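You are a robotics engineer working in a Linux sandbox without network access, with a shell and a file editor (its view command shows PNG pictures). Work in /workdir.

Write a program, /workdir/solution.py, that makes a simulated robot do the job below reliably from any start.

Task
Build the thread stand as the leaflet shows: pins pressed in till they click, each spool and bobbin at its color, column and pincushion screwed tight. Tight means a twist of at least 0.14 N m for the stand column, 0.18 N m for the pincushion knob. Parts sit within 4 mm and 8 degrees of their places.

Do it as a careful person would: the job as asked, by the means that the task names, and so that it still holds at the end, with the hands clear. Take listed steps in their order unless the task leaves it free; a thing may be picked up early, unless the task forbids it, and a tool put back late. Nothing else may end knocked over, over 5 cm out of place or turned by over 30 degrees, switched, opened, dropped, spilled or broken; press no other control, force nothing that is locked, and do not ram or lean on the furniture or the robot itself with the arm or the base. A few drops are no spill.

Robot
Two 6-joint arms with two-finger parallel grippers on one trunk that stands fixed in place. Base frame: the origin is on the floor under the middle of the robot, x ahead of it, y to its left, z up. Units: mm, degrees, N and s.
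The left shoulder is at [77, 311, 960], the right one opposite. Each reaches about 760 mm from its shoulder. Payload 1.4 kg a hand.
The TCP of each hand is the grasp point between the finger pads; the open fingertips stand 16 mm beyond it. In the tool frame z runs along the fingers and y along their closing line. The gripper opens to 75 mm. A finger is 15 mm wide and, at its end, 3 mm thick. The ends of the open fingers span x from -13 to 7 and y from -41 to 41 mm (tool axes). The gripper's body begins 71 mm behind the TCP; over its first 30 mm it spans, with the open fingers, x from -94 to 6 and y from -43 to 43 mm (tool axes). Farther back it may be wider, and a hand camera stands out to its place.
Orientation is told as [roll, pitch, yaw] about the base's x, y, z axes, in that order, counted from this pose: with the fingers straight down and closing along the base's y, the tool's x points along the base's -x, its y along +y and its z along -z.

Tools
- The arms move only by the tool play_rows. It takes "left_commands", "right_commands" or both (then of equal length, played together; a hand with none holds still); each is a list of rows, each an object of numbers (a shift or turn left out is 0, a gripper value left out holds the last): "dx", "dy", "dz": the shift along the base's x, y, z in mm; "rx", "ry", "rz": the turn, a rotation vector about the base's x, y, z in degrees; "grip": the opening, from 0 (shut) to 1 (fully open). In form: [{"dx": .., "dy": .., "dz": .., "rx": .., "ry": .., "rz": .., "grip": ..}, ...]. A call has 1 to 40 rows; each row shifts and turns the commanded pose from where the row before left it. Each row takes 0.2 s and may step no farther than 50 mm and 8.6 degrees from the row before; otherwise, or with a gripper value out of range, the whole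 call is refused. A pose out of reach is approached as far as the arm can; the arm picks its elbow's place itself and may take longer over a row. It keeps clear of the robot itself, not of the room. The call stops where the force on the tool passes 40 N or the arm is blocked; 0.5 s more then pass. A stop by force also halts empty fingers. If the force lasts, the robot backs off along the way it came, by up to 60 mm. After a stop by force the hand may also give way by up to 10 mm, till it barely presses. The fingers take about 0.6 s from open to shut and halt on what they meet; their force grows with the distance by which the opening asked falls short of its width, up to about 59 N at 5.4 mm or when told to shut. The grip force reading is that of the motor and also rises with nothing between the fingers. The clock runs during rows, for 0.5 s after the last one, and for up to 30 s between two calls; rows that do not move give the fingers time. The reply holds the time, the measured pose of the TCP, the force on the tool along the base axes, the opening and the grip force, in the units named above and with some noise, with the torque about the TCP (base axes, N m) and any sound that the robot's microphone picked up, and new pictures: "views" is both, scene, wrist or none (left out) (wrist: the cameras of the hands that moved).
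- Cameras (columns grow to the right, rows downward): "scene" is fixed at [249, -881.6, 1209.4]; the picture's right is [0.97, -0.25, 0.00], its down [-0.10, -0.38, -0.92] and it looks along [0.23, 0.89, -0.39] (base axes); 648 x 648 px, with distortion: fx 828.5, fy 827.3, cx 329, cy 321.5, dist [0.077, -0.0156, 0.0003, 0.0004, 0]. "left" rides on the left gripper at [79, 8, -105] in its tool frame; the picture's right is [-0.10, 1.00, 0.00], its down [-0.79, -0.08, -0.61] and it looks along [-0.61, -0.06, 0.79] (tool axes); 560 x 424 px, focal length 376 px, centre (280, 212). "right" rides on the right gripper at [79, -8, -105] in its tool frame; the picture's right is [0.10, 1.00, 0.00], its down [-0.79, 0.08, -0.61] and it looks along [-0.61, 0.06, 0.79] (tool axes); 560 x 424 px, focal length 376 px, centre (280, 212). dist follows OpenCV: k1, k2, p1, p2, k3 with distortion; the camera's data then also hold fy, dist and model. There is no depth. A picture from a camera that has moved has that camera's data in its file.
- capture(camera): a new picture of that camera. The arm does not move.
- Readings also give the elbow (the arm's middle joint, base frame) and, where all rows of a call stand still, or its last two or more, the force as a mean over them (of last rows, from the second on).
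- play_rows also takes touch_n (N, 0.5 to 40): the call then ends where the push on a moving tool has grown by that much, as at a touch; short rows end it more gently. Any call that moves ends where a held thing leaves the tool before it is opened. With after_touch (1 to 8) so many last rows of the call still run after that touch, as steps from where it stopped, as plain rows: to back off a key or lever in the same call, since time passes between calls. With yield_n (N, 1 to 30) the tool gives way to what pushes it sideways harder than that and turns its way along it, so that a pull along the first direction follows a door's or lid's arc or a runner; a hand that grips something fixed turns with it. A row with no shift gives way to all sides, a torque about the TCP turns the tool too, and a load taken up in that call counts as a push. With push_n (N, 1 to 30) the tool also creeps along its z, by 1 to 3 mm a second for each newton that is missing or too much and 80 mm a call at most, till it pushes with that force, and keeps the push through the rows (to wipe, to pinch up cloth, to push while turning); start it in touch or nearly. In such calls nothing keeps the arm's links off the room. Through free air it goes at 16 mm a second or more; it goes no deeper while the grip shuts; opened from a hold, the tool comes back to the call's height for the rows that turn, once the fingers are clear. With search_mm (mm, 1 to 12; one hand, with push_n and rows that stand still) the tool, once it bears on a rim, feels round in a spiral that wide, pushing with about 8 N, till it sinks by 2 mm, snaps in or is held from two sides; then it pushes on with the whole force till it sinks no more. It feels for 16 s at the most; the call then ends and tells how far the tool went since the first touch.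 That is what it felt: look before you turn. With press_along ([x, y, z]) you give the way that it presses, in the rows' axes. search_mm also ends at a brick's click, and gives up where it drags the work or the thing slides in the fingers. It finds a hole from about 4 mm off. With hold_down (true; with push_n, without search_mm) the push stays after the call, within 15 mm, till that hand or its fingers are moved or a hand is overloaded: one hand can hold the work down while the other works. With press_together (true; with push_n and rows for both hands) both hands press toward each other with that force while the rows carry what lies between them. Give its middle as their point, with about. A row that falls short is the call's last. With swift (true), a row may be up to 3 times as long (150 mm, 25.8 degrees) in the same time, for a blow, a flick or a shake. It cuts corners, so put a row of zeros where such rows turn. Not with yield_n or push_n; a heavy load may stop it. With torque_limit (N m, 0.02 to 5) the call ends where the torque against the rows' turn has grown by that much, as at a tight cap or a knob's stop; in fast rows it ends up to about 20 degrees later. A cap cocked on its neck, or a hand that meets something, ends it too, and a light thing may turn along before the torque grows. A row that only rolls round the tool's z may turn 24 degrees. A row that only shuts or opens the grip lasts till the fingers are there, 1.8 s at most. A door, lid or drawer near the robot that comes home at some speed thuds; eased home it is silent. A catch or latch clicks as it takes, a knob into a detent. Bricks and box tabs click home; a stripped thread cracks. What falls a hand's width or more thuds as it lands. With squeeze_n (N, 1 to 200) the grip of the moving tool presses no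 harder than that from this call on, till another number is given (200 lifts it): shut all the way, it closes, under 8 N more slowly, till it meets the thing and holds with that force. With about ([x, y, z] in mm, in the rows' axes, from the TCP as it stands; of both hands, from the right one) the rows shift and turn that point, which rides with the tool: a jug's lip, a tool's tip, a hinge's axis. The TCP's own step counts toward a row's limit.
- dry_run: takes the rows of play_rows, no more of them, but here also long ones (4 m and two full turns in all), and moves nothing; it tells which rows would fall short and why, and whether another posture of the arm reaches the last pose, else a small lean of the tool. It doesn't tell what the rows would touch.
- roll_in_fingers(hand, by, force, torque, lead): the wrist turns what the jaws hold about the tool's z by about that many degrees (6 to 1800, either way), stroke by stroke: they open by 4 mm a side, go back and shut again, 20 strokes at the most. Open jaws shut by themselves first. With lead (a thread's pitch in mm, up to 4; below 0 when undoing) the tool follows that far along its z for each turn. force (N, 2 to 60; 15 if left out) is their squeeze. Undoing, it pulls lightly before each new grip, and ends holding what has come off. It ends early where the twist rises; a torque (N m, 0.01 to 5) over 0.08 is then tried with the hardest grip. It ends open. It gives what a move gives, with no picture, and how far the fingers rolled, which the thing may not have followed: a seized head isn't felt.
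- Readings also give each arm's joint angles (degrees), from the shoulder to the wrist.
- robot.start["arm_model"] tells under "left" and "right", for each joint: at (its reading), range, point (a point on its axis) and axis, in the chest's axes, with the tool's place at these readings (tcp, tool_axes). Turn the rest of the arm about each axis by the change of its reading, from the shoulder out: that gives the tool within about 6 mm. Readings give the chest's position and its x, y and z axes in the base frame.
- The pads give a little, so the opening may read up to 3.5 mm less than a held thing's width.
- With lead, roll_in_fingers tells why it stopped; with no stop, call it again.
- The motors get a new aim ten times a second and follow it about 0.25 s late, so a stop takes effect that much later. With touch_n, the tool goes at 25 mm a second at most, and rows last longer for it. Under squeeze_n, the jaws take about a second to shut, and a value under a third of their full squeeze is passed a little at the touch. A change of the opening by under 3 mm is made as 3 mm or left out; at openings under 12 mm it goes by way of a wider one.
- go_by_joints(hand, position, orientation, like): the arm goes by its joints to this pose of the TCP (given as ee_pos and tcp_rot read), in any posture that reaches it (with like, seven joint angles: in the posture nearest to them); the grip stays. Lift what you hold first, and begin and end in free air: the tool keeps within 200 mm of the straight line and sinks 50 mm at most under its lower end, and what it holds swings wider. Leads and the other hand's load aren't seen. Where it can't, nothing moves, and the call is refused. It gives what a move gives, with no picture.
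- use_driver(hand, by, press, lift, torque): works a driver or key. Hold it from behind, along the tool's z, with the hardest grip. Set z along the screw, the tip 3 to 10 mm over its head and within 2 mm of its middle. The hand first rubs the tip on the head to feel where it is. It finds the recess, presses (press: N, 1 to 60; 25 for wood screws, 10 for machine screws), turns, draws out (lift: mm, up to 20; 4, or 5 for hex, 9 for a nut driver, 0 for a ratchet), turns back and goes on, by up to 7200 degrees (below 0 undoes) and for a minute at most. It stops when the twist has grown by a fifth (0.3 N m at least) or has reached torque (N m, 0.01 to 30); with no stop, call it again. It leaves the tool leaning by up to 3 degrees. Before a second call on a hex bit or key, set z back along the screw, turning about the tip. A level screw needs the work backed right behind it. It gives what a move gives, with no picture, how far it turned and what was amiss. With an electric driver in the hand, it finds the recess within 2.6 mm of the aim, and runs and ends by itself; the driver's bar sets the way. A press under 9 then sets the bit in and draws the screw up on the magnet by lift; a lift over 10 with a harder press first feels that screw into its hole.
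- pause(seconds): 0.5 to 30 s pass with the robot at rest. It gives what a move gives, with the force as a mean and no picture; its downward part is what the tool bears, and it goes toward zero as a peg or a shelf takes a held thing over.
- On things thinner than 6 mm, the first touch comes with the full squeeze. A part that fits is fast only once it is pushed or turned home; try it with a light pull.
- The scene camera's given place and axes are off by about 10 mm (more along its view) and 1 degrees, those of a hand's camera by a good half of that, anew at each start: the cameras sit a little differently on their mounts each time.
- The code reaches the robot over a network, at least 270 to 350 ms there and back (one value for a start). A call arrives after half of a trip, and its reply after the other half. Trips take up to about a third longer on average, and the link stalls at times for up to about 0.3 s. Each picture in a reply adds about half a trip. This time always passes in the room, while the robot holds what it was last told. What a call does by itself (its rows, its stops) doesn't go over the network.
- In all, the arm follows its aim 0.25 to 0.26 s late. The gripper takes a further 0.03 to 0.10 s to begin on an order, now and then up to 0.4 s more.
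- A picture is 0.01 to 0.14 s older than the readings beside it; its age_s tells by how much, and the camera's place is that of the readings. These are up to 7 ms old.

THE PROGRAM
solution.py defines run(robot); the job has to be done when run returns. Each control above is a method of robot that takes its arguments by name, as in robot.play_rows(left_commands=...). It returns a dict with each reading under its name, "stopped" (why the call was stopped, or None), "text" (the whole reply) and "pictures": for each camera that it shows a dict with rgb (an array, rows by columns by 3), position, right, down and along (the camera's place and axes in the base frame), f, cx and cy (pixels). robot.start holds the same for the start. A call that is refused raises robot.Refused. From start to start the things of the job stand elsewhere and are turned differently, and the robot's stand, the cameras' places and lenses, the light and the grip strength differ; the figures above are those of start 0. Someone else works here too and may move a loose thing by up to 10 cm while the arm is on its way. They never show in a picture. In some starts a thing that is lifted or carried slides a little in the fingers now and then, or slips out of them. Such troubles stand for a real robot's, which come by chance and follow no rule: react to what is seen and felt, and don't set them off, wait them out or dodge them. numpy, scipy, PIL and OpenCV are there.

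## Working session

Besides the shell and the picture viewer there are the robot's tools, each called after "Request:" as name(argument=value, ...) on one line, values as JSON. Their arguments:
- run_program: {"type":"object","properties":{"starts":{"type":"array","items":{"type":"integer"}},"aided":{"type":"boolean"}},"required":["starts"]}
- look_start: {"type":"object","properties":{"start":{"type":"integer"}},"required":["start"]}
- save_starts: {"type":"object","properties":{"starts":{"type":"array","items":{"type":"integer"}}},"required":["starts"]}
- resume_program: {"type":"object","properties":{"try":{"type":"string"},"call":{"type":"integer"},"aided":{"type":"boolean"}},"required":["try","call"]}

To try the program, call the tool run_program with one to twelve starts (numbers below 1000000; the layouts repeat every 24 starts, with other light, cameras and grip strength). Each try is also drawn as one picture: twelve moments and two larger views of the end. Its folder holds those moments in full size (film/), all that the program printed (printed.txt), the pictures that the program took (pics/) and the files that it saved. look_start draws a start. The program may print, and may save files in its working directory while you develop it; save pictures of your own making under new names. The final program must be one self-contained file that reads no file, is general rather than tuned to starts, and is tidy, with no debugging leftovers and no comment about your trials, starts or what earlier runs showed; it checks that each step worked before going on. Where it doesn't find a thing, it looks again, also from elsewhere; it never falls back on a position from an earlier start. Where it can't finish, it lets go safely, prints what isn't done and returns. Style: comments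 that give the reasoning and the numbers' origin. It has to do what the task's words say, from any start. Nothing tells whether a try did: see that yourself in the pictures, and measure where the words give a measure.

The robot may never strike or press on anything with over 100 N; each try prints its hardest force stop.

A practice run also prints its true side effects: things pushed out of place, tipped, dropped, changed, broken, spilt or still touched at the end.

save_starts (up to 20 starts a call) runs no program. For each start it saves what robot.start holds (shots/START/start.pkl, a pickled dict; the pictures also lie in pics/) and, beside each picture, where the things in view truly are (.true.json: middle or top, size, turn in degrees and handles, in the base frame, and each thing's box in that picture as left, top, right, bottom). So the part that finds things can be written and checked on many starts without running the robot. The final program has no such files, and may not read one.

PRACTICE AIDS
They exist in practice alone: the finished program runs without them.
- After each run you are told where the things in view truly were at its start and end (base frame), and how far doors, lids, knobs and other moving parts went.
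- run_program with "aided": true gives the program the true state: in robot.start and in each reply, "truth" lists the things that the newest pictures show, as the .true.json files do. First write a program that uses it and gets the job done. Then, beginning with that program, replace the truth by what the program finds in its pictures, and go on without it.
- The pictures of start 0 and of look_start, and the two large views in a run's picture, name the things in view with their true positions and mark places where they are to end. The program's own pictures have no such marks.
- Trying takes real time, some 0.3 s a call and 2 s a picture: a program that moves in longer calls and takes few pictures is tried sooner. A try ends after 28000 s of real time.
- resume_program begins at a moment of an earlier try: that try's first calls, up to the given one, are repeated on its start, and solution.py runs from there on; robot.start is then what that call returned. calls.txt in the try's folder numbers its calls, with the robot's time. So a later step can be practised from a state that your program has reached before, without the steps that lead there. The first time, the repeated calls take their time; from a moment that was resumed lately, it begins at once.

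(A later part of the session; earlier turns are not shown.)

```bash
cd /workdir && cat src/80_look.py src/70_table.py
```

```text
# ---------------------------------------------------------------------------
# Looking
# ---------------------------------------------------------------------------

# Poses of the left hand (x, y, z, azimuth, tilt), mirrored for the right one. They pass well
# over the tallest loose part, and together they see that half of the table from all sides.
HOME = (270, 440, 975, 0, 0)
OVERVIEWS = [(280, 400, 980, -30, 15), (400, 400, 920, 60, 15), (400, 300, 980, 60, 15),
             (340, 300, 980, 30, 15), (460, 200, 920, -30, 15), (280, 200, 980, 30, 15),
             (280, 100, 980, 30, 15), (230, 100, 980, 0, 15)]
# The order of the search: what is easily told comes first and is not mistaken for the rest.
PARTS = [DISH, COLUMN, CUSHION, *SPOOLS.values(), *BOBBINS.values(), *[PIN] * len(COLOURS), THIMBLE]


def posture(arm, x, y, z, azimuth, tilt):
    return arm.joints_for(np.array([x, y * arm.sign, z], float),
                          tool_rotation(azimuth * arm.sign * DEG, tilt * DEG), spare=4 * DEG)


class Eyes:
    """Moves the hands' cameras about and keeps the table's model true."""

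    def __init__(self, robot):
        self.arms = [Arm(robot, side) for side in ("left", "right")]
        self.table = self.planner = None
        self.base_lost = False

    # -- Getting about. One arm works at a time, and the other waits at home.

    def travel(self, arm, goal, **options):
        if goal is None:
            raise Trouble(f"the {arm.side} arm does not reach that far")
        way = self.planner.way(arm, goal, arm.held) if self.planner else [arm.q, goal]
        arm.follow(paced(way, 170 if arm.held else 250), **options)

    def park(self, arm):
        if abs(arm.q - posture(arm, *HOME)).max() > 6 * DEG:
            self.travel(arm, posture(arm, *HOME))

    def go(self, arm, goal):
        """Bring an arm to a posture and return what it sees from there."""
        for other in self.arms:
            if other is not arm:
                self.park(other)
        self.travel(arm, goal, views="wrist")
        return arm.view()

    def nearest_arm(self, place):
        return min(self.arms, key=lambda arm: apart(arm.root, place))

    def look_at(self, arm, target, count, nearest=170):
        views = []
        for _ in range(count):
            views.append(self.go(arm, self.planner.viewpoint(arm, target, views, nearest)))
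        return views

    def overview(self, arm):
        goals = [posture(arm, *pose) for pose in OVERVIEWS]
        return [self.go(arm, goal) for goal in goals
                if goal is not None and (not self.planner or self.planner.leeway(arm, goal, arm.opening) > 22)]

    # -- The first survey

    def survey(self):
        """Calibrate the arms on the base, then map the table and the parts on it."""
        calibration, views = Calibration(self.arms), []
        self.table = self.planner = None
        for arm in self.arms:
            self.park(arm)
        for arm in self.arms:
            arm.grip(FULL_OPENING)
            seen = self.overview(arm)
            calibration.add_fingers(seen)
            views += seen
        calibration.solve()
        for view in views:
            view.place()
            calibration.add(view)
        for arm in self.arms * 3:
            if sum(view.arm is arm for view, *_ in calibration.sightings) < 6 or len(views) < 28:
                calibration.solve()
                views += self.circle_base(arm, calibration, views)
        # A sound fit leaves less than the noise that was allowed for.
        if len(calibration.sightings) < 10 or calibration.solve() > 2.5:
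            raise Trouble("the arms could not be calibrated on the base")
        for view in views:
            view.place()
        self.table = Table(calibration.base, views)
        self.planner = Planner(self.arms, self.table)
        self.list_parts(views)
        # The pins are too thin to be sure of from afar, and the hands are to work between them.
        pins = [thing.p for thing in self.table.loose if thing.shape is PIN]
        if pins:
            rack = np.median(pins, axis=0)
            self.list_parts(views + self.look_at(self.nearest_arm(rack), rack, 3, 270))

    def list_parts(self, views):
        self.table.loose = []
        for shape in dict.fromkeys(PARTS):
            count = PARTS.count(shape)
            self.table.loose += self.table.candidates(shape, views, count + 5, undisturbed=True)[:count]

    def circle_base(self, arm, calibration, views):
        """Six looks at the base in postures as unlike as can be, which tells the joints' errors apart."""
        rough = calibration.base or next(filter(None, map(spot_base, views)), None)
        if rough is None:
            raise Trouble("the base is nowhere to be seen")
        target, options = at_height(rough.p, BASE_TOP), []
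        for distances in aims(arm, target, range(260, 460, 30), range(-45, 46, 15), (0, 15, 30, 45),
                              (-45, -20, 0, 20, 45)):
            options += [(q, eye) for q, eye in distances if min(arm.pose_at(q)[0][2], eye[2] - 10) > 905][:1]
        used = [view.motors for view in views if view.arm is arm and norm(view.eye - target) < 470] + [arm.q]
        goals, seen = [], []
        for _ in range(min(6, len(options))):
            goals.append(max(options, key=lambda option: min(norm(option[0] - q) for q in used + goals)
                             / norm(option[1] - target))[0])
        while goals:
            seen.append(self.go(arm, goals.pop(int(np.argmin([norm(q - arm.q) for q in goals])))))
            calibration.add(seen[-1])
        return seen

    # -- Keeping track of the base and the parts

    def sight_base(self, view):
        """The base's pose as this very picture shows it, which the table's model then follows."""
        base, others = self.table.base, list(self.table.loose)
        if view.arm.held:
            others.append(view.arm.held.carried(*view.tool))
        others = [thing for thing in others if apart(thing.p, base.p) < 200]

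        def fitted(guess):
            return fit(guess, [view], (4, 4, 1.5), (0.4, 0.4, 5), (6, 4, 3, 2), others=others)

        seen = fitted(search(base, [view], (7, 7), others=others))
        if seen.support < 0.55:
            # It has been turned or moved.
            tried = [search(Thing(base.shape, rough.p, rot_z(yaw * DEG)), [view], (22, 22), others=others)
                     for rough in filter(None, (base, spot_base(view))) for yaw in range(0, 360, 8)]
            seen = max([seen, *map(fitted, sorted(tried, key=lambda thing: -thing.evidence)[:4])], key=merit)
        # Where it was expected, a small piece of it will do.
        self.base_lost = seen.support < 0.42 or seen.evidence < (20 if apart(seen.p, base.p) < 8 else 40)
        if self.base_lost:
            raise Trouble("the base is not where it was")
        self.table.base = Thing(base.shape, at_height(seen.p, base.p[2]), rot_z(math.atan2(*seen.R[1::-1, 0])))
        return seen

    def find_base(self):
        for arm, nearest in itertools.product(sorted(self.arms, key=lambda arm: not arm.held), (280, 380)):
            try:
                return self.sight_base(self.look_at(arm, at_height(self.table.base.p, BASE_TOP), 1, nearest)[0])
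            except Trouble:
                continue
        raise Trouble("the base was lost from sight")

    def refit(self, thing, views):
        """A resting part after new looks at it; its support tells whether it is still there."""
        others = [other for other in self.table.things() if apart(other.p, thing.p) < 200
                  and (other.shape is not thing.shape or apart(other.p, thing.p) > 4)]
        start = search(thing, views, (6, 6), others=others)
        return fit(thing, views, (3, 3, 1), (0.7, 0.7, 4), others=others, start=start)

    def inspect(self, guess):
        """Look at a supposed part from two sides. Returns it, or None, and the pictures."""
        table, shape = self.table, guess.shape
        if guess not in table.loose:
            table.loose.append(guess)
        views = self.look_at(self.nearest_arm(guess.p), guess.p, 2)
        table.loose.remove(guess)
        for index, neighbour in enumerate(table.loose):
            if apart(neighbour.p, guess.p) < 120 and (seen := self.refit(neighbour, views)).support > 0.55:
                table.loose[index] = seen if seen.evidence > 25 else neighbour
        thing = table.recognise(shape, {tilt for tilts, *_ in SIGNS[shape] for tilt in tilts}, guess.p, views)
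        if thing is None or thing.support < 0.45 or thing.evidence < 25 or not table.plausible(thing):
            return None, views
        # A part that nearly stands or lies flat on the ground does so exactly.
        tilt = angle(thing.axis, UP)
        flat = min(np.array(FLAT_TILTS.get(shape, (0, 90, 180))) * DEG, key=lambda flat: abs(flat - tilt))
        if (off := abs(tilt - flat)) < 12 * DEG:
            flat = 0.0 if shape.reversible and flat > 100 * DEG else flat
            rests = [resting(shape, thing.p, ground, flat, math.atan2(*thing.axis[1::-1]))
                     for ground in table.grounds(thing.p, shape, flat)]
            rest = min(rests, key=lambda rest: abs(rest.p[2] - thing.p[2]))
            seen = self.refit(rest, views)
            if abs(rest.p[2] - thing.p[2]) < 6 and (off < 6 * DEG or seen.support > 0.85 * thing.support):
                thing = seen
        table.loose.append(thing)
        return thing, views

    def find(self, shape):
        """A loose part of a shape and close pictures of it. If it is not where it was, the
        search goes round that place and then over the whole table."""
        known = sorted((thing for thing in self.table.loose if thing.shape is shape),
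                       key=lambda thing: apart(thing.p, self.table.base.p))

        def guesses():
            yield from known
            for place in [thing.p for thing in known[:1]] + [self.table.base.p]:
                yield from self.table.candidates(shape, self.look_at(self.nearest_arm(place), place, 4, 270))[:2]
            views = [view for arm in self.arms for view in self.overview(arm)]
            yield from self.table.candidates(shape, views, 10)[:5]

        for guess in guesses():
            thing, views = self.inspect(guess)
            if thing:
                return thing, views
        raise Trouble(f"the {shape.name} is nowhere to be seen")


# ---------------------------------------------------------------------------
# The table and what is on it. Pictures laid onto a level agree on a material
# only where it truly is at that height; shapes are then tried at such spots.
# ---------------------------------------------------------------------------

MAP_X, MAP_Y = np.meshgrid(*(corner + CELL * np.arange(size) for corner, size in zip(MAP_CORNER, MAP_SIZE)))
# The pins stand in a rack, with their feet 4 mm over its board.
RACK_FLOOR, RACK_TOP = 762.0, 778.0
# The tilts (degrees) at which the tapered parts rest on level ground.
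FLAT_TILTS = {THIMBLE: (0, 94, 180), CUSHION: (0, 65, 87, 107)}
# For each shape: the tilts that it can rest at, its tell-tale material, and the
# levels at which that shows. A bobbin may also lean on a board's edge.
SIGNS = {DISH: [((0, 180), TEAL, (761,))],
         CUSHION: [(FLAT_TILTS[CUSHION], PINK, (765, 778, 791))],
         COLUMN: [((0,), WOOD, (800, 825, 845)), ((90,), WOOD, (758, 770))],
         PIN: [((0,), WARM_SPOT, (800, 810, 820, 830)), ((90,), WARM_SPOT, (753,)),
               ((90,), WARM_SPOT, (761,))],
         THIMBLE: [((0, 180), GREY_SPOT, (779,)), (FLAT_TILTS[THIMBLE], GREY_SPOT, (759, 767))]}
SIGNS.update({SPOOLS[name]: [((0, 90), colour, (764, 772))] for name, colour in COLOURS.items()})
SIGNS.update({BOBBINS[name]: [((0, 35, 90), colour, (760,))] for name, colour in COLOURS.items()})


def votes(views, material, levels):
    """For each cell of the map, the share of the pictures that show a material; near ones count more."""
    hits, seen = 0.0, 0.25 * len(levels)
    for view in views:
        weight = np.minimum(1, 350 / np.sqrt((MAP_X - view.eye[0]) ** 2 + (MAP_Y - view.eye[1]) ** 2
                                             + (TABLE - view.eye[2]) ** 2)) ** 3
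        for z in levels:
            labels = from_above(view, z)
            hits += weight * (labels & material > 0) * (labels & HIDDEN == 0)
            seen += weight * (labels & HIDDEN == 0)
    return (hits / seen).astype(np.float32)


def cell_of(points):
    """Row and column on the map."""
    cells = np.clip((points[..., :2] - MAP_CORNER) / CELL + 0.5, 0, np.array(MAP_SIZE) - 1).astype(int)
    return cells[..., 1], cells[..., 0]


def cells_from(p):
    return np.hypot(MAP_X - p[0], MAP_Y - p[1])


def opened(mask, cells):
    """A mask without what is narrower than so many cells."""
    return cv2.morphologyEx(mask.astype(np.uint8), cv2.MORPH_OPEN, np.ones((cells, cells), np.uint8))


def rectangles(mask, least_area):
    """A mask of the rectangles round the larger blobs of another."""
    filled = np.zeros(mask.shape, np.uint8)
    for outline in cv2.findContours(mask, cv2.RETR_EXTERNAL, cv2.CHAIN_APPROX_NONE)[0]:
        if cv2.contourArea(outline) * CELL ** 2 > least_area:
            cv2.fillConvexPoly(filled, np.round(cv2.boxPoints(cv2.minAreaRect(outline))).astype(np.int32), 1)
    return filled > 0


def room_in(mask):
    """How far (mm) each cell is from the nearest one outside a mask."""
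    return CELL * cv2.distanceTransform(mask.astype(np.uint8), cv2.DIST_L2, 5).clip(0, 1000)


def resting(shape, place, ground, tilt=0.0, bearing=0.0):
    return Thing(shape, at_height(place, ground + shape.rest_height(tilt)), rot_z(bearing) @ rot_y(tilt))


def merit(thing):
    """Edges found speak for a fit, and those that should be there but are not against it."""
    return thing.evidence - 0.3 * thing.in_sight


class Table:
    """The ground, the base with what has been fitted to it, and the parts that lie loose."""

    def __init__(self, base, views):
        fixed = [Thing(STUD, at_height(UP, (BASE.height + STUD.height) / 2), np.eye(3)),
                 Thing(PEG, at_height(SITES["peg"], (BASE.height + PEG.height) / 2), np.eye(3))]
        self.base, self.loose, self.rack = Thing(BaseShape(fixed), base.p, base.R), [], []
        off_base = cells_from(base.p) > BASE.radius + 9
        # A board is about 245 by 185 mm.
        wood = (votes(views, BOARD, (BOARD_TOP,)) > 0.55) & off_base
        boards = rectangles(opened(wood, 4), 15000)
        self.level = np.where(boards, BOARD_TOP, TABLE)
        self.relief = cv2.dilate(self.level, np.ones((3, 3), np.uint8))
        # The top is the hull of the pale area round the base and the boards. Its front edge is
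        # where that area mostly ends before the base, since the floor may be pale in places.
        pale = opened(votes(views, PALE, (TABLE,)) > 0.8, 9)
        blobs = cv2.connectedComponents(pale | (room_in(off_base & ~boards) < 12).astype(np.uint8))[1]
        area = (blobs == blobs[cell_of(base.p)]).astype(np.uint8)
        front = np.median(MAP_X[0, area[abs(MAP_Y[:, 0] - base.p[1]) < 200].argmax(1)])
        self.top = (cv2.fillConvexPoly(area, cv2.convexHull(cv2.findNonZero(area)), 1) > 0) & (MAP_X > front)
        self.inland = room_in(self.top)
        # Bare ground shows neither the boards' little pegs nor anything else.
        self.bare = np.where(boards, wood, pale > 0) & self.top
        # The leaflet's easel stands behind all this and leans back.
        self.easel = max(base.p[0] + BASE.radius + 8, MAP_X[boards].max(initial=0) + 25)

    def take(self, thing):
        """A part leaves the table. The column leaves a little peg behind, and the pins their rack,
        which is 28 mm wide and ends 17 mm beyond them."""
        self.loose = [other for other in self.loose if other is not thing]
        if thing.shape is COLUMN and thing.axis[2] > 0.9:
            self.relief[cells_from(thing.p) < 7] = BOARD_TOP + 12
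        if thing.shape is PIN and abs(thing.axis[2]) > 0.9:
            for other in [site for site in self.rack if 30 < apart(site, thing.p) < 160]:
                (x, y, _), (dx, dy, _) = (thing.p + other) / 2, unit(at_height(thing.p - other, 0))
                along, across = (MAP_X - x) * dx + (MAP_Y - y) * dy, (MAP_X - x) * dy - (MAP_Y - y) * dx
                self.relief[(abs(along) < apart(thing.p, other) / 2 + 17) & (abs(across) < 14)] = RACK_TOP
            self.rack.append(thing.p)

    def fitted(self):
        return [part.carried(self.base.p, self.base.R) for part in self.base.shape.parts]

    def things(self):
        return [self.base] + self.fitted() + self.loose

    # -- Room for the hand

    def on_base(self, points):
        return ((points[:, :2] - self.base.p[:2]) ** 2).sum(1) < (BASE.radius + 3) ** 2

    def ground_under(self, points):
        return np.where(self.on_base(points), BASE_TOP + DISC_RISE, self.relief[cell_of(points)])

    def headroom(self, points):
        """How far points are over the ground, and off the easel and the robot's own stand."""
        x, _, z = points.T
        # The stand's slab reaches to x = 160 and z = 890; the arms refuse to come much nearer to the shoulders.
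        return min((z - self.ground_under(points)).min(), (self.easel + 0.45 * (z - TABLE) - x).min() + 25,
                   np.maximum(x - 190, z - 920).min(), np.maximum(x - 155, z - 1035).min())

    def elbow_room(self, p, R, opening, things, enough=12.0):
        """How far the hand is from some things, or `enough` if it is at least that."""
        if not things:
            return enough
        middles = hand_distance((np.array([thing.p for thing in things]) - p) @ R, opening)
        near = [thing.surface() for thing, gap in zip(things, middles) if gap < thing.shape.size + enough]
        return min(enough, hand_distance((np.vstack(near) - p) @ R, opening).min()) if near else enough

    # -- Finding things

    def grounds(self, place, shape=None, tilt=0.0):
        """The heights that a thing may rest on near a place. A pin stands only in its rack."""
        if shape is PIN and math.sin(tilt) < 0.1:
            return [RACK_FLOOR]
        ring = place + 15 * np.array([heading(a) for a in np.arange(8) * 45 * DEG])
        return np.unique(np.where(self.on_base(ring), BASE_TOP, self.level[cell_of(ring)])).tolist()

    def spots(self, size, material, levels, views, count):
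        """Where the pictures agree on a blob of a material, known things aside.

        Blobs count by their flatter curvature, so that edges do not; those far from the boards count less.
        """
        share = votes(views, material, levels)
        for thing in self.things():
            for z in levels:
                share[thing.distance(np.dstack([MAP_X, MAP_Y, np.full(MAP_X.shape, z)])) < 4] = 0
        spread = max(0.6 * size, 3) / CELL
        share = cv2.GaussianBlur(share, (0, 0), spread)
        xx, yy, xy = (cv2.Sobel(share, -1, *order) / 4 for order in ((2, 0), (0, 2), (1, 1)))
        score = -spread ** 2 * ((xx + yy) / 2 + np.hypot((xx - yy) / 2, xy)) * self.top
        score /= 1 + (room_in(self.level == TABLE) / 150) ** 2
        spots = []
        while len(spots) < count and score.max() > 0.008:
            cell = np.unravel_index(score.argmax(), score.shape)
            spots.append(np.array([MAP_X[cell], MAP_Y[cell], np.mean(levels)]))
            score[cells_from(spots[-1]) < max(size, 10) + 6] = 0
        return spots

    def hides(self, p, eye):
        """Whether a known thing stands between a point and an eye."""
        return any(thing.covers(p[None], eye)[0] and thing.distance(p) > 3 for thing in self.things())

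    def plausible(self, thing, others=()):
        """Whether a thing is on the table, and not where a known thing is."""
        return self.inland[cell_of(thing.p)] > 9 and all(other.distance(thing.p) > 0.6 * thing.shape.radius + 2
                                                         for other in [*self.things(), *others])

    def recognise(self, shape, tilts, spot, views):
        """The pose of a shape near a spot that best explains the nearest pictures of it."""
        views = [view for view in views
                 if not view.labels_at(view.project(spot)) & HIDDEN and not self.hides(spot, view.eye)]
        views = sorted(views, key=lambda view: norm(view.eye - spot))[:6]
        if not views:
            return None
        others = [thing for thing in self.things() if apart(thing.p, spot) < 200]
        guesses = []
        for tilt in np.array(sorted(tilts)) * DEG:
            upright = math.sin(tilt) < 0.1
            turns = 1 if upright else 8 if shape.reversible and tilt > 80 * DEG else 16
            span = 8 + (shape.radius if upright else shape.size) * 0.5
            tried = [search(resting(shape, spot, ground, tilt, k * 22.5 * DEG), views[:4], (span, span),
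                            others=others) for ground in self.grounds(spot, shape, tilt) for k in range(turns)]
            guesses += sorted(tried, key=lambda thing: -thing.evidence)[:3]
        fits = [fit(guess, views, (4, 4, 2), (8, 8, 12), (5, 4, 3, 2), others=others) for guess in guesses]
        return max(fits, key=merit)

    def candidates(self, shape, views, count=5, undisturbed=False):
        """Where the pictures may show a shape that is not known yet, the likeliest first."""
        fits = [self.recognise(shape, tilts, spot, views)
                for tilts, material, levels in SIGNS[shape][:1 if undisturbed and shape in (PIN, COLUMN) else None]
                for spot in self.spots(shape.size if tilts == (90,) else shape.radius, material, levels, views, count)]
        found = []
        for thing in sorted(filter(None, fits), key=merit, reverse=True):
            if thing.support > 0.3 and self.plausible(thing, found):
                found.append(thing)
        return found
```

```bash
cd /workdir && cat dev/trace.py dev/ov.py dev/t1.py dev/sm.py dev/ed.py; python dev/sm.py 033
```

```text
import sys,pickle,time,traceback
np.set_printoptions(precision=1,suppress=True,linewidth=200)
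class Spy:
    def __init__(s,robot): s.r=robot; s.calls=0; s.pics=0; s.t=robot.start['time_s']; s.start=robot.start; s.Refused=robot.Refused; s.truth={}
    def __getattr__(s,n):
        f=getattr(s.r,n)
        def g(**k):
            r=f(**k); s.calls+=1; s.t=r['time_s']
            if r['pictures']:
                s.pics+=1
                for p in r['pictures'].values(): p['n']=s.pics
            if r['stopped']: say('STOP',r['stopped'])
            if r.get('heard'): say('heard',r['heard'])
            return r
        return g
SPY=None; REC=None
def say(*a): print('%4.0f c%d p%d'%(SPY.t,SPY.calls,SPY.pics),*a)
def rec(*a): pickle.dump(a,REC); REC.flush()
def pack(t): return None if t is None else (t.shape.name,t.p,t.R,[(x.shape.name,x.p) for x in getattr(t.shape,'parts',[])],t.support,t.evidence)
_vi=View.__init__
def _view_init(self,arm,picture):
    _vi(self,arm,picture); self.n=picture.get('n',0); self.truth=arm.reply.get('truth')
    rec('view',self.n,dict(side=arm.side,motors=arm.motors,command=arm.command,opening=arm.opening,errors=arm.errors,t=SPY.t,truth=self.truth,white=arm.white,held=pack(arm.held),pic={k:picture[k] for k in('f','cx','cy')}))
View.__init__=_view_init
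def wrap_(cls,name,after=None,before=None):
    f=getattr(cls,name)
    def g(self,*a,**k):
        c0=time.process_time(); b=before(self,*a,**k) if before else None
        try: r=f(self,*a,**k)
        except Trouble as e: say('!',name,e); raise
        if after: after(self,r,b,time.process_time()-c0,*a,**k)
        return r
    setattr(cls,name,g)
def tl(t): return '%s %s t%.0f s%.2f e%.0f'%(t.shape.name,t.p,angle(t.axis,UP)/DEG,t.support,t.evidence)
TN={'spool':'embroidery spool','bobbin':'bobbin','dish':'notions dish','thimble':'thimble','pin':'spool pin','column':'stand column','pincushion':'pincushion knob'}
def _base(s,r,b,c,view):
    rec('fit',view.n,'base',pack(r)); say('  base',r.p,'d',r.p-b.p,'yaw%+.1f'%(turn_of(r.R@b.R.T)[2]/DEG),'s%.2f e%.0f'%(r.support,r.evidence))
wrap_(Eyes,'sight_base',_base,lambda s,v:s.table.base)
def _held(s,r,b,c,view,*a,**k):
    t=r.carried(*view.tool); t.support,t.evidence=r.support,r.evidence; rec('fit',view.n,'held',pack(t)); say('  held d',r.p-b.p,'turn',turn_of(swing(b.axis,r.axis))/DEG,'s%.2f e%.0f'%(r.support,r.evidence),'SLID' if s.gripped is not b else '','w',view.arm.opening)
wrap_(Hands,'sight_held',_held,lambda s,v,*a,**k:s.gripped)
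def _insp(s,r,b,c,guess):
    say('inspect',guess.shape.name,guess.p,'->',tl(r[0]) if r[0] else None,'cpu%.0f'%c)
    for v in r[1]: rec('fit',v.n,'inspect',pack(r[0] or guess))
wrap_(Eyes,'inspect',_insp)
def _refit(s,r,b,c,thing,views):
    if sys._getframe(2).f_code.co_name=='reach': rec('fit',views[-1].n,'reach%d'%len(views),pack(r)); say('  refit',len(views),'d',r.p-thing.p,'s%.2f e%.0f'%(r.support,r.evidence))
wrap_(Eyes,'refit',_refit)
def hl(h): return '%s lean%.0f d%.0f az%.0f c%.1f'%(h.arm.side,h.grasp.lean/DEG,h.grasp.pad[2],math.atan2(*-h.grasp.hand(h.thing)[1][1::-1,0])/DEG,h.cost)
wrap_(Planner,'route',lambda s,r,b,c,*a:say('route',hl(r[0]),'->',hl(r[1]),r[1].thing.p,'t%.0f'%(angle(r[1].thing.axis,UP)/DEG),'SEAT' if r[2] else 'REST','cpu%.0f'%c))
wrap_(Arm,'settle',lambda s,r,b,c,*a,**k:k.get('tries')!=0 and say('  settle %.1f in %d'%(r,SPY.calls-b)),lambda *a,**k:SPY.calls)
def ft(a): return 'F %s'%np.array(a.reply[a.side+'_contact_force'])
wrap_(Arm,'sink',lambda s,r,b,c,way,force:say('  sink %.1f:'%way,s.pose()[0]-b[0],'in',SPY.calls-b[1],ft(s)),lambda s,*a:(s.pose()[0],SPY.calls))
wrap_(Hands,'close',lambda s,r,b,c,arm,g,sh:say('  close',arm.opening,arm.reply[arm.side+'_grasp_force']))
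wrap_(Hands,'put',lambda s,r,b,c,h:say('put',tl(s.table.loose[-1])))
wrap_(Builder,'insert',lambda s,r,b,c,h,seat:say('inserted',seat.shape.name))
def tru(arm):
    if not arm.held or not arm.reply.get('truth'): return ''
    t=arm.held.carried(*arm.pose()); L=[x for x in arm.reply['truth'] if x['name']==TN[t.shape.name.split()[-1]] and norm(x['centre']-t.p)<25]
    return 'bel %.1f true %s t%s'%(t.at(0)[2],L[0]['foot_top_z'][0],L[0]['tilt']) if L else ''
wrap_(Builder,'sink_and_aim',lambda s,r,b,c,arm,seat,*a:say('  depth %.1f'%s.depth(arm,seat,*r),tru(arm)))
wrap_(Builder,'bearing_aim',lambda s,r,b,c,arm,seat,*a:say('  bears',arm.held.shape.name,'%.1f'%b),lambda s,*a:s.depth(*a))
wrap_(Builder,'lower',lambda s,r,b,c,arm,seat,*a:say('  lowered',r,'%.1f'%s.depth(arm,seat,*a),tru(arm)))
wrap_(Builder,'check',lambda s,r,b,c,seat,*a:say('checked',seat.shape.name,'%.1f'%r,'looks',SPY.pics-b),lambda *a:SPY.pics)
wrap_(Builder,'slide_base',lambda s,r,b,c,h,shift:say('slid base',hl(h),shift))
wrap_(Builder,'lift_off',lambda s,r,b,c,*a:say('lifted off'))
wrap_(Builder,'press_top',lambda s,r,b,c,*a:say('pressed top'))
def _sent(s,r,b,c,*a,**k):
    rec('send',SPY.calls,SPY.t,s.side,s.command,s.motors,s.lead.copy(),s.reply[s.side+'_contact_force'],s.reply[s.side+'_torque'],sys._getframe(2).f_code.co_name)
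    if sys._getframe(3).f_code.co_name=='press':
        L=sys._getframe(3).f_locals; h,t=s.pose(); say('    push',L['force'],h+t@L['point']-L['p']-L['R']@L['point'],turn_of(t@L['R'].T)/DEG,ft(s))
wrap_(Arm,'send',_sent)
wrap_(Builder,'press',lambda s,r,b,c,arm,*a,**k:say('press',arm.clicked,SPY.calls-b,ft(arm)),lambda *a,**k:SPY.calls)
wrap_(Builder,'height_over',lambda s,r,b,c,seat,v:say('height',seat.shape.name,None if r is None else '%.1f'%r))
wrap_(Builder,'swing_round',lambda s,r,b,c,arm,pose,ax,an,push=0,**k:push and say('  swing %.0f push %d twist %.2f'%(an[-1]/DEG,push,r),ft(arm)))
wrap_(Planner,'stroke',lambda s,r,b,c,*a:say('stroke',r[0] and hl(r[0]),'%.0f'%(r[1]/DEG)))
def _surv(s,r,b,c):
    say('survey cpu%.0f'%c,'base',s.table.base.p,'front',MAP_X[s.table.top].min(),'; '.join('%s %s t%.0f s%.2f'%(t.shape.name,t.p[:2].astype(int),angle(t.axis,UP)/DEG,t.support) for t in s.table.loose if t.support<.5 or angle(t.axis,UP)>.2))
wrap_(Eyes,'survey',_surv)
wrap_(Calibration,'solve',lambda s,r,b,c:say('calib %.2f'%r,len(s.sightings)))
SEATS=[x for seats in STEPS for x in seats]
def state(s,*a):
    say('=====',*[x[0].shape.name for x in a]); tb=s.table
    rec('state',SPY.calls,dict(mounted=[SEATS.index(x) for x in s.mounted],done=[SEATS.index(x) for x in s.done],arms=[(a.errors,a.command,a.lead,a.white) for a in s.arms],base=pack(tb.base),loose=[pack(t) for t in tb.loose]))
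    pickle.dump({k:v for k,v in tb.__dict__.items() if k not in('base','loose')},open('maps.pkl','wb'))
wrap_(Builder,'advance',None,state); wrap_(Builder,'audit',None,state)
def records(d):
    f=open(f'/workdir/runs/{d}/rec.pkl','rb'); o=[]
    while True:
        try: o.append(pickle.load(f))
        except EOFError: return o
ALLSHAPES={s.name:s for s in [STUD,PEG,COLUMN,PIN,THIMBLE,DISH,CUSHION,*SPOOLS.values(),*BOBBINS.values()]}
def unpack(k):
    t=Thing(BaseShape([Thing(ALLSHAPES[n],p,np.eye(3)) for n,p in k[3]]) if k[0]=='base' else ALLSHAPES[k[0]],k[1],k[2]); t.support,t.evidence=k[4:]; return t
def resumed(robot,d,call):
    S=[r[2] for r in records(d) if r[0]=='state' and r[1]==call][-1]; b=Builder(robot)
    for a,v in zip(b.arms,S['arms']): a.errors,a.command,a.lead,a.white=v
    tb=b.table=Table.__new__(Table); tb.__dict__.update(pickle.load(open(f'/workdir/runs/{d}/maps.pkl','rb')))
    tb.base,tb.loose=unpack(S['base']),[unpack(k) for k in S['loose']]; b.planner=Planner(b.arms,tb)
    b.mounted={SEATS[i]:p for i,p in zip(S['mounted'],tb.base.shape.parts[2:])}; b.done={SEATS[i] for i in S['done']}; b.handy=tb.base.p.copy() if b.mounted else None; return b
def onward(b,steps,limit=3600,tries=3):
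    """build, going on past failed steps"""
    for seats in steps:
        sh=seats[0].shape; site=seats[0].site
        if SPY.t>limit: return
        if sh not in(PIN,COLUMN,THIMBLE) and not any(x.shape in(PIN,COLUMN) and apart(x.site,site)<1 for x in b.done): continue
        if 'bobbin' in sh.name and not any('spool' in x.shape.name and apart(x.site,site)<1 for x in b.done): continue
        try:
            for _ in range(4*len(seats)):
                if free:=[x for x in seats if x not in b.done]: b.persist(b.advance,free,tries=tries)
        except Trouble: say('GAVE UP',sh.name)
def dev(f):
    def run(robot):
        global SPY,REC
        SPY=Spy(robot); REC=open('rec.pkl','wb'); sys.stdout=open('out.txt','w',buffering=1); t0=time.time()
        try: f(SPY)
        except Exception: traceback.print_exc(file=sys.stdout)
        finally: say('END real %.0f cpu %.0f'%(time.time()-t0,time.process_time())); sys.stdout=sys.__stdout__
    return run
run=dev(run)
"""ov.py run 'ids' [cols size crop_mm]: logged views with the fits that were made in them"""
from off import *
def records(d):
    f=open(f'/workdir/runs/{d}/rec.pkl','rb'); o=[]
    while True:
        try: o.append(pickle.load(f))
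        except EOFError: return o
ALLSHAPES={s.name:s for s in [STUD,PEG,COLUMN,PIN,THIMBLE,DISH,CUSHION,*SPOOLS.values(),*BOBBINS.values()]}
def unpack(k):
    if k is None: return None
    t=Thing(BaseShape([Thing(ALLSHAPES[n],p,np.eye(3)) for n,p in k[3]]) if k[0]=='base' else ALLSHAPES[k[0]],k[1],k[2]); t.support,t.evidence=k[4:]; return t
class Run:
    def __init__(s,d):
        s.d=glob.glob(f'/workdir/runs/{d}')[0].split('/')[-1]; s.R=records(s.d); s.files=sorted(glob.glob(f'/workdir/runs/{s.d}/pics/*.png'),key=lambda f:int(f.split('/')[-1].split('_')[0]))[3:]
        s.V={r[1]:r[2] for r in s.R if r[0]=='view'}
        class Rb: start=pickle.load(open('/workdir/shots/0/start.pkl','rb'))
        s.arms={h:Arm(Rb,h) for h in('left','right')}
        for v in s.V.values(): s.arms[v['side']].errors=v['errors']
    def view(s,n):
        v=s.V[n]; a=s.arms[v['side']]; a.motors,a.command,a.opening,a.white=v['motors'],v['command'],v['opening'],v['white']; a.held=unpack(v['held'])
        w=View(a,dict(v['pic'],rgb=cv2.imread(s.files[n-1])[...,::-1].copy())); w.n=n; w.t=v['t']; w.truth=v['truth']; w.held=a.held; return w
    def fits(s,n): return {r[2]:unpack(r[3]) for r in s.R if r[0]=='fit' and r[1]==n}
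    def table(s,call=None):
        S=[r[2] for r in s.R if r[0]=='state' and (call is None or r[1]<=call)][-1]; tb=Table.__new__(Table); tb.__dict__.update(pickle.load(open(f'/workdir/runs/{s.d}/maps.pkl','rb')))
        tb.inland=room_in(tb.top); tb.base,tb.loose=unpack(S['base']),[unpack(k) for k in S['loose']]; return tb
    def pic(s,n,size=400,crop=None):
        if n not in s.V: return cv2.resize(cv2.imread(s.files[n-1])[::-1,::-1,::-1],(size,size*424//560),interpolation=cv2.INTER_AREA)
        w=s.view(n); F=s.fits(n); T=list(F.values()); main=[t for k,t in F.items() if k!='base']
        c=(main[0].p if main else w.tool[0],crop) if crop else None
        if crop and 'held' in F: c=(F['held'].at(5),crop)
        im=draw(w,T,crop=c,size=size,others=main)[::-1,::-1].copy()
        if not crop: im=cv2.resize(im,(size,size*424//560),interpolation=cv2.INTER_AREA)
        cv2.putText(im,f"{s.d[:3]}/{s.d.split('start')[1]} p{n} t{w.t:.0f}",(4,16),0,.5,(255,0,255),1); return im
if __name__=='__main__':
    A=sys.argv[1:]+[None]*3; r=Run(A[0]); grid([r.pic(n,int(A[3] or 400),A[4] and float(A[4])) for n in eval(A[1])],int(A[2] or 4))
"""t1.py run ids: believed held part vs truth, both relative to the base, in heading frame (fwd=away from camera, side, up)"""
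from ov import *
TN={'spool':'embroidery spool','bobbin':'bobbin','dish':'notions dish','thimble':'thimble','pin':'spool pin','column':'stand column','pincushion':'pincushion knob'}
np.set_printoptions(precision=1,suppress=True,linewidth=200)
def cmp(r,n):
    F=r.fits(n); v=r.V.get(n)
    if not v or 'held' not in F or 'base' not in F or not v['truth']: return
    h,b=F['held'],F['base']; T=v['truth']; tb=[x for x in T if 'base' in x['name']]
    L=[x for x in T if x['name']==TN[h.shape.name.split()[-1]] and norm(x['centre']-h.p)<30]
    if not tb or not L: return
    t=min(L,key=lambda x:norm(x['centre']-h.p)); w=r.view(n) if 0 else None
    a=r.arms[v['side']]; a.motors,a.command=v['motors'],v['command']; p,R=a.pose(); f=unit(at_height(-R[:,0],0)); M=np.array([f,cross(UP,f),UP])
    return h,b,t,tb[0],M,R
if __name__=='__main__':
    r=Run(sys.argv[1]); first=True
    for n in eval(sys.argv[2]):
        if not (c:=cmp(r,n)): continue
        h,b,t,tb,M,R=c
        if first: print(t); first=False
        print(n,'err(bel-true)',M@((h.p-b.p)-(np.array(t['centre'])-[*tb['centre'][:2],762.0])),'bel tilt',M[:2]@h.axis/DEG,'true',t['tilt'],t['foot_top_z'],'lean %.1f'%(math.asin(R[2,0])/-DEG))
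"""sm.py run: one-line-per-step summary of all its starts"""
import sys,glob,re
for d in sorted(glob.glob(f'/workdir/runs/{sys.argv[1]}*'),key=lambda d:int(d.split('start')[1])):
    L=open(d+'/out.txt').read().split('\n'); o=[]; sinks=0; cur=''
    for i,l in enumerate(L):
        w=l.split()
        if 'Traceback' in l: o.append('CRASH '+' '.join(x.strip() for x in L[i:] if 'Error' in x or 'Trouble' in x)[:150]+' @'+[x.split()[-1] for x in L[i:] if x.startswith('  File')][-1])
        elif l.startswith('Trouble'): o.append('<'+l[9:].replace('the ','')[:60]+' '+L[i-1].split()[2]+'>')
        elif len(w)<4: continue
        elif w[3]=='=====':
            n=''.join(x[0] for x in w[4:-1])+(w[-1][:3] if w[-1]!='pincushion' else 'cush') if len(w)>4 else 'drag'; o.append('|'+n); sinks=0
        elif w[3]=='inspect' and 'None' in l: o.append('miss')
        elif w[3]=='depth': sinks+=1
        elif w[3]=='GAVE': o.append('GAVEUP')
        elif w[3]=='pressed': o.append('top')
        elif w[3]=='checked' and int(w[-1])>0: o.append('looks'+w[-1])
        elif w[3]=='inserted': sinks-=w[4] in('pin','column','pincushion'); o[-1]+='' if sinks==1 else f'x{sinks}'
        elif w[3]=='put': o.append('put')
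        elif w[3]=='STOP': o.append('STOP:'+l.split('STOP')[1][:40])
        elif w[3]=='heard' and 'snap' not in l: o.append('HEARD:'+w[4])
        elif 'SLID' in l: o.append('slid'+w[2])
        elif w[3]=='press': o.append('' if w[4]=='True' else 'noclick')
        elif w[3]=='height' and w[4] not in('column','pincushion') and w[-1]!='None' and abs(float(w[-1]))>1.5: o.append('h='+w[-1]+w[2])
        elif w[3]=='swing' and int(w[6])>6: cur=w[8]
        elif w[3]=='END': o.append(f't{w[0]} cpu{w[-1]}')
        if cur and (len(w)>3 and w[3] in('=====','END')): o.insert(-1,'T'+cur); cur=''
    print(d.split('/')[-1],' '.join(x for x in o if x).replace(' |','|'))
def sub(f,a,b):
    f='/workdir/src/'+f if '/' not in f else f; s=open(f).read(); assert s.count(a)>=1,(f,a); open(f,'w').write(s.replace(a,b))
def between(f,a,b,new):
    f='/workdir/src/'+f if '/' not in f else f; s=open(f).read(); i=s.index(a); j=s.index(b,i) if b else len(s); open(f,'w').write(s[:i]+new+s[j:])
033_start26 |col T0.39|pin noclick h=3.7p68 top h=8.9p70|pin|pin|pin|pin x2|rspo miss|yspo|gspo|bspo put|bspo slidp171|pspo|rbob h=-2.0p197|ybob|gbobx5 h=-2.3p225|bbobx3 h=-1.9p239|pbob put|pbobx2|thi <base is not where it was p267>|thix2 h=-1.7p276|dis slidp284 slidp285x2|cush T0.43|drag t2513 cpu226
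033_start28 |col T0.43|pin noclick noclick slidp97 <right arm cannot go straight there p102>|pin <pin does not come down where it should p104>|pin <pin does not come down where it should p107>|pin <pin does not come down where it should p110>|pin <pin does not come down where it should p113>|pin put <right arm finds no free way p122>|pin put|pin noclick h=10.1p140 top|pin|pin h=8.2p164|pin|pin noclick noclickx2 h=8.9p191 noclick noclick top top h=8.7p195 looks1|rspo slidp200|yspo|gspo slidp221|bspo|pspo <purple spool does not go into its place p264>|pspox4 <purple spool is not in its place p283>|pspo miss miss <purple spool is nowhere to be seen p299>|pspo <purple spool does not come down where it should p311>|pspo <purple spool does not come down where it should p315>|pspo <purple spool does not come down where it should p320>|pspo put <purple spool does not come down where it should p331>|pspo <purple spool does not come down where it should p335>|pspo <purple spool does not come down where it should p340>|pspo put <purple spool does not come down where it should p351> put t2729 cpu188
033_start36 |col <base is not where it was p33>|col T0.48|pin noclick h=2.7p72 top h=6.8p74|pin|pin|pin h=8.4p109|pin h=7.5p120|rspo|yspo|gspo put|gspo|bspo|pspo|rbob h=-2.5p192|ybob looks1|gbob <base is not where it was p213>|gbob <base is not where it was p218>|gbobx2|bbob h=-2.5p242|pbob|thi slidp259 <right arm cannot go straight there p260>|thi slidp262 slidp262 slidp271 <base is not where it was p288>|thi slidp291x2 h=2.3p301 looks3|dis|cush T0.44|drag <thimble is not in its place p350>|drag h=-1.6p354|thi <there is no way to bring thimble to its place p360>|thi <there is no way to bring thimble to its place p362>|thi <there is no way to bring thimble to its place p364>|thi <there is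 no way to bring thimble to its place p366>|thi <there is no way to bring thimble to its place p368>|thi <there is no way to bring thimble to its place p370>|thi <there is no way to bring thimble to its place p372>|thi <there is no way to bring thimble to its place p374>|thi <there is no way to bring thimble to its place p376>|thi <there is no way to bring thimble to its place p378> t2856 cpu329
033_start39 |col <left arm cannot turn that far p61>|col looks1 T0.43|pin|pin|pin|pin h=9.4p113|pin h=8.6p124|rspo|yspo|gspo put|gspo slidp159|bspo put|bspo|pspo|rbobx2 h=-2.0p206|ybob|gbob|bbob <blue bobbin does not show between fingers p240>|bbob <blue bobbin does not show between fingers p250>|bbob <blue bobbin does not show between fingers p261>|bbob put|pbobx3|thi slidp305x6 <thimble is not in its place p322>|thi miss miss slidp349x2|dis slidp357|cush T0.49|drag h=-1.9p394 h=-1.6p394 t3189 cpu328
033_start46 |col STOP: stopped in row 4 (right hand): the held <right arm was stopped: stopped in row 4 (right hand): held t p41>|col miss miss miss miss miss miss miss miss <column is nowhere to be seen p74>|col miss miss miss <column is nowhere to be seen p92>|col miss miss miss <column is nowhere to be seen p110>|col miss miss miss miss <column is nowhere to be seen p130>|col miss miss miss miss miss miss <column is nowhere to be seen p154>|col miss miss miss <column is nowhere to be seen p172>|col miss miss <there is no way to bring column to its place p190>|col miss miss miss miss miss miss miss miss <column is nowhere to be seen p222>|col miss miss miss miss miss <column is nowhere to be seen p244> t1268 cpu144
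033_start57 |col T0.44|pin|pin|pin|pin|pin h=9.3p119|rspo|yspo|gspo|bspo|pspo|rbob|ybob <base is not where it was p189>|ybob <base is not where it was p193>|ybob <base is not where it was p197>|ybob put <base is not where it was p207>|ybob <base is not where it was p209>|ybob <base is not where it was p211>|ybob put <base is not where it was p220>|ybob <base is not where it was p222>|ybob <base is not where it was p224>|ybob put <base is not where it was p235> put t1661 cpu176
```

```bash
cd /workdir && cat src/30_arm.py
```

```text
# ---------------------------------------------------------------------------
# The arms
# ---------------------------------------------------------------------------

# What lies between an arm's readings and its true pose, with the value that is
# expected and its spread. The task tells of some mm and 2 to 6 degrees in all,
# and of about 5 mm and 0.6 degrees for the camera's mount.
OFFSETS, BACKLASH, SAG = slice(0, 6), slice(6, 12), slice(12, 15)
FOOT_SHIFT, FOOT_TURN, LENS_SHIFT, LENS_TURN = (slice(i, i + 3) for i in (15, 18, 21, 24))
ERROR_MEAN = np.r_[np.zeros(6), np.array([-.15, -.06, -.02, -.04, -.11, -.1, .45, -.5, .2]) * DEG,
                   np.zeros(12)]
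ERROR_SPREAD = np.r_[np.array([2, 2, 2, 4, 4, 4] + [.06] * 6 + [.3] * 3) * DEG,
                     [12] * 3, [.7 * DEG] * 3, [6] * 3, [.6 * DEG] * 3]
# A joint sticks till its command leads it by about this much, backward and forward.
FRICTION_LEAD = np.array([[-.45, -1.9, -1.1, -.8, -.8, -.8], [.45, 1.4, .7, .8, .8, .8]]) * DEG
# N mm for each radian that a command leads beyond that, from pressing on the table.
STIFFNESS = np.array([80, 80, 80, 20, 10, 10]) * 1000.0
# How far each joint moves the fingers (mm per radian), roughly.
LEVERS = np.array([500, 520, 400, 230, 170, 60.0])
# How far (mm) a nudge of each joint may miss: the elbow and the wrist's pitch start with a jerk.
JERKS = np.array([0.25, 0.2, 1.5, 0.6, 0.45, 0.2])
ROW_KEYS = ("dx", "dy", "dz", "rx", "ry", "rz")


def gravity_levers(q):
    """How far out the weight hangs from shoulder, elbow and wrist, about 1 at full reach."""
    fore = q[1] + q[2] - math.pi / 2
    level = math.cos(fore + q[3])
    elbow = FOREARM * math.cos(fore) + FOREARM_RISE * math.sin(fore) + WRIST * level
    wrist = (WRIST + 130 * math.cos(q[4])) * level
    return np.array([(UPPER_ARM * math.sin(q[1]) + elbow) / 400, elbow / 400, wrist / 200])


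class Arm:
    """One arm. Poses are true ones, as far as `errors` has been calibrated."""

    def __init__(self, robot, side):
        self.robot, self.side = robot, side
        self.sign = 1 if side == "left" else -1
        self.root = np.array([60.0, 300.0 * self.sign, 960.0])
        self.mount = camera_mount(self.sign)
        self.errors = ERROR_MEAN.copy()
        self.lead, self.effort = FRICTION_LEAD.copy(), np.full((2, 6), 0.85)
        # `held` is the part between the fingers, in the tool frame.
        self.white, self.held, self.clicked = None, None, False
        self.read(robot.start)
        self.command = self.motors.copy()

    # -- Readings and poses

    def read(self, reply):
        """The joints are worked out from the TCP's reading, which has finer steps than theirs."""
        roll, pitch, yaw = np.array(reply[self.side + "_tcp_rot"]) * DEG
        R = rot_z(yaw) @ rot_y(pitch) @ rot_x(roll) @ FINGERS_DOWN
        self.motors = inverse(self.root, np.array(reply[self.side + "_ee_pos"]), R)
        self.opening = reply[self.side + "_gripper_width"]
        self.reply = reply
        self.clicked |= "snap" in str(reply.get("heard"))

    @property
    def going(self):
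        """Which way each motor presses on its link, from -1 to 1."""
        return np.tanh((self.command - self.motors) / (0.15 * DEG))

    @property
    def q(self):
        """The links' angles: they trail the motors by their backlash."""
        return self.motors + self.errors[BACKLASH] * self.going

    def pose_at(self, q, errors=None):
        e = self.errors if errors is None else errors
        true = q + e[OFFSETS]
        true[1:4] += e[SAG] * gravity_levers(true)
        p, R = forward(np.zeros(3), true)
        foot = turn(e[FOOT_TURN])
        return self.root + e[FOOT_SHIFT] + foot @ p, foot @ R

    def pose(self):
        return self.pose_at(self.q)

    def lens(self, errors=None):
        """The camera's pose in the tool frame."""
        e = self.errors if errors is None else errors
        return self.mount[0] + e[LENS_SHIFT], turn(e[LENS_TURN]) @ self.mount[1]

    def joints_for(self, p, R, spare=0.0):
        """Link angles for a true pose, or None if they pass the planning range by more than `spare`."""
        e = self.errors
        foot = turn(-e[FOOT_TURN])
        q = inverse(np.zeros(3), foot @ (p - self.root - e[FOOT_SHIFT]), foot @ R)
        if q is None:
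            return None
        q[1:4] -= e[SAG] * gravity_levers(q)
        q -= e[OFFSETS]
        return q if (q > JOINT_LOW - spare).all() and (q < JOINT_HIGH + spare).all() else None

    # -- Moves

    def send(self, commands, **options):
        """Play joint commands as rows, split where a row would pass 50 mm or 8.6 degrees."""
        rows, last = [], self.command
        p, R = forward(self.root, last)
        for command in commands:
            p1, R1 = forward(self.root, command)
            parts = int(max(norm(p1 - p) / 45, norm(turn_of(R1 @ R.T)) / (7.8 * DEG))) + 1
            for part in range(1, parts + 1):
                between = last + (command - last) * part / parts
                p1, R1 = forward(self.root, between)
                step = np.r_[p1 - p, turn_of(R1 @ R.T) / DEG]
                rows.append((dict(zip(ROW_KEYS, step.tolist())), between))
                p, R = p1, R1
            last = command
        for first in range(0, len(rows), 40):
            chunk = rows[first:first + 40]
            self.read(self.robot.play_rows(**{self.side + "_commands": [r for r, _ in chunk]}, **options))
            self.command = chunk[-1][1]
            short = [value for key, value in self.reply.items() if "out of reach" in key]
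            if self.reply["stopped"] or short:
                why = self.reply["stopped"] or short[0]
                self.take_hold()
                raise Trouble(f"the {self.side} arm was stopped: {why}")

    def take_hold(self):
        """After a stop the commanded pose is unknown, so it is set anew where the arm is."""
        self.command = self.motors
        self.read(self.robot.go_by_joints(hand=self.side, position=self.reply[self.side + "_ee_pos"],
                                          orientation=self.reply[self.side + "_tcp_rot"]))

    def follow(self, goals, slack=0.6, free=True, **options):
        """Pass through link angles, a row each, with every joint led by its friction.

        A joint that is within `slack` mm of its goal is left standing. In free air
        the lead that each joint ends with is kept for the next move.
        """
        at, command, commands = self.q, self.command, []
        going, moved = np.zeros(6), np.zeros(6)
        for goal in goals:
            off = goal - at
            moving = (abs(off) * LEVERS > slack) | (off * going > 0)
            moved = np.where(moving & (off * going < 0), 0, moved) + off * moving
            going = np.where(moving, np.sign(off), going)
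            at = np.where(moving, goal, at)
            lead = np.where(going > 0, self.lead[1], self.lead[0]) - self.errors[BACKLASH] * going
            command = np.where(moving, goal + lead, command)
            commands.append(command)
        self.send(commands + [command], **options)
        if free:
            lead = self.command - self.motors
            for j in np.flatnonzero(abs(moved) > 0.5 * DEG):
                k = int(going[j] > 0)
                self.lead[k, j] += 0.4 * np.clip(lead[j] - self.lead[k, j], -0.6 * DEG, 0.6 * DEG)

    def line(self, p, R, speed, **options):
        """Go straight to a pose."""
        here, turned = self.pose()
        swung = turn_of(R @ turned.T)
        shares = np.linspace(0, 1, int(norm(p - here) / 15 + norm(swung) / 0.15) + 2)[1:]
        goals = [self.joints_for(here + (p - here) * s, turn(swung * s) @ turned, spare=4 * DEG) for s in shares]
        if any(goal is None for goal in goals):
            raise Trouble(f"the {self.side} arm cannot go straight there")
        self.follow(paced([self.q] + goals, speed), **options)

    def press_lead(self, q, force):
        """How far the command has to lead for the hand to press with a force."""
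        return jacobian(q)[:3].T @ force / STIFFNESS

    def relax(self):
        """Stop pressing: bring the command back within the joints' friction."""
        middle = self.lead.mean(0)
        lead = np.clip(self.command - self.motors, *(middle + 0.6 * (self.lead - middle)))
        self.send([(self.command + self.motors + lead) / 2, self.motors + lead])

    def sink(self, way, force):
        """Lower the hand `way` mm, or till it bears on something with about that force.

        The shoulder does it alone, since it starts with hardly a jerk. Its friction may be
        a degree more than was learnt, so it gets up to three more shoves to break loose,
        and one more once it has moved.
        """
        lever = -jacobian(self.q)[2, 1]
        goal, most = self.pose()[0][2] - way, force * lever / STIFFNESS[1]
        lead, shoves = self.lead[1, 1], 3
        for _ in range(14):
            height, command = self.pose()[0][2], self.command.copy()
            if height < goal + 0.7:
                return
            step = min((height - goal) / lever, most)
            command[1] = self.motors[1] + lead + step
            self.send([command - [0, step * share, 0, 0, 0, 0] for share in (0.7, 0.35, 0, 0)])
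            if height - self.pose()[0][2] > 0.6:
                shoves = min(shoves, 1)
            elif lead - self.lead[1, 1] + step > most - 0.2 * DEG and (shoves := shoves - 1) < 0:
                return
            else:
                lead += 0.4 * DEG

    def rise(self, way):
        """Lift the hand by the shoulder alone, which takes a part off a rim without dragging it."""
        step = np.eye(6)[1] * way / jacobian(self.q)[2, 1]
        self.follow([self.q + step * share for share in (0.2, 0.6, 1)], free=False)

    def view(self):
        """The picture that came with the last reply, or else a new one."""
        if self.side not in self.reply["pictures"]:
            self.send([self.command], views="wrist")
        return View(self, self.reply["pictures"][self.side])

    def grip(self, opening, **options):
        row = {"grip": float(np.clip(opening / FULL_OPENING, 0, 1))}
        self.read(self.robot.play_rows(**{self.side + "_commands": [row]}, **options))

    def settle(self, p, R, within, point, loose=None, tries=8):
        """Nudge the joints till a point of the hand (tool frame) is that near its place.

        Joints break loose with a jerk, so as few as will do are moved; each nudge starts
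        gently and grows only while its joint stays stuck. A lean of 4 degrees, a spin of 8
        and a miss of 6 mm along the direction `loose` each count as one millimetre.
        """
        weights = np.diag([1, 1, 1, 14, 14, 7.0])
        if loose is not None:
            weights[:3, :3] -= 5 / 6 * np.outer(loose, loose)
        middle, half = self.lead.mean(0), np.ptp(self.lead, axis=0) / 2
        self.effort += 0.2 * (0.85 - self.effort) * (tries > 0)
        for attempt in range(tries + 1):
            q, (here, turned) = self.q, self.pose()
            miss = weights @ np.r_[p + R @ point - here - turned @ point, turn_of(R @ turned.T)]
            if (off := max(norm(miss[:3]), norm(miss[3:]))) < within or attempt == tries:
                return off
            slopes = jacobian(q)
            slopes[:3] += np.cross(slopes[3:].T, turned @ point).T
            step = sparse_step(weights @ slopes, miss)
            needed, side = step != 0, ((step > 0).astype(int), np.arange(6))
            way = np.where(needed, np.sign(step), np.sign(self.command - self.motors - middle))
            command = q + middle + way * (half * np.where(needed, self.effort[side], 0.4) - self.errors[BACKLASH])
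            self.send([command + 0.8 * step] * 2)
            share = (self.q - q) / np.where(needed, step, 1)
            change = np.where(share < 0.35, 0.15, -0.12 * np.clip(share - 1.2, 0, 3))
            self.effort[side] = np.clip(self.effort[side] + needed * change, 0.2, 1.8)


def sparse_step(slopes, miss):
    """The turn of up to four joints that is likely to leave least of a miss."""
    options = []
    for joints in (list(chosen) for count in range(1, 5) for chosen in itertools.combinations(range(6), count)):
        # A joint goes about a third more or less than it is asked to.
        rows = np.vstack([slopes[:, joints], np.diag(np.linalg.norm(slopes[:, joints], axis=0) / 3)])
        wanted, step = np.r_[miss, np.zeros(len(joints))], np.zeros(6)
        step[joints] = np.linalg.lstsq(rows, wanted, rcond=None)[0]
        options.append((norm(rows @ step[joints] - wanted) ** 2 + norm(JERKS[joints]) ** 2, step))
    return min(options, key=lambda option: option[0])[1]


def paced(corners, speed):
    """Rows along a line of joint angles, at up to `speed` mm a second, easing in and out."""
    corners = np.array(corners)
    poses = [forward(np.zeros(3), q) for q in corners]
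    # A turn counts as the way of a point 250 mm off its axis.
    ways = [max(norm(b[0] - a[0]), 250 * norm(turn_of(b[1] @ a[1].T)), 200 * abs(step).max(), 1e-6)
            for a, b, step in zip(poses, poses[1:], np.diff(corners, axis=0))]
    along = np.r_[0, np.cumsum(ways)]
    row = 0.2 * speed
    count = 1
    while True:
        ease = np.minimum(0.35 * np.arange(1, count + 1), 0.12 * np.arange(count, 0, -1) ** 1.5)
        steps = np.minimum(row, ease * max(row, 20))
        if steps.sum() >= along[-1]:
            break
        count += 1
    marks = np.cumsum(steps) * along[-1] / steps.sum()
    return list(np.array([np.interp(marks, along, joint) for joint in corners.T]).T)
```

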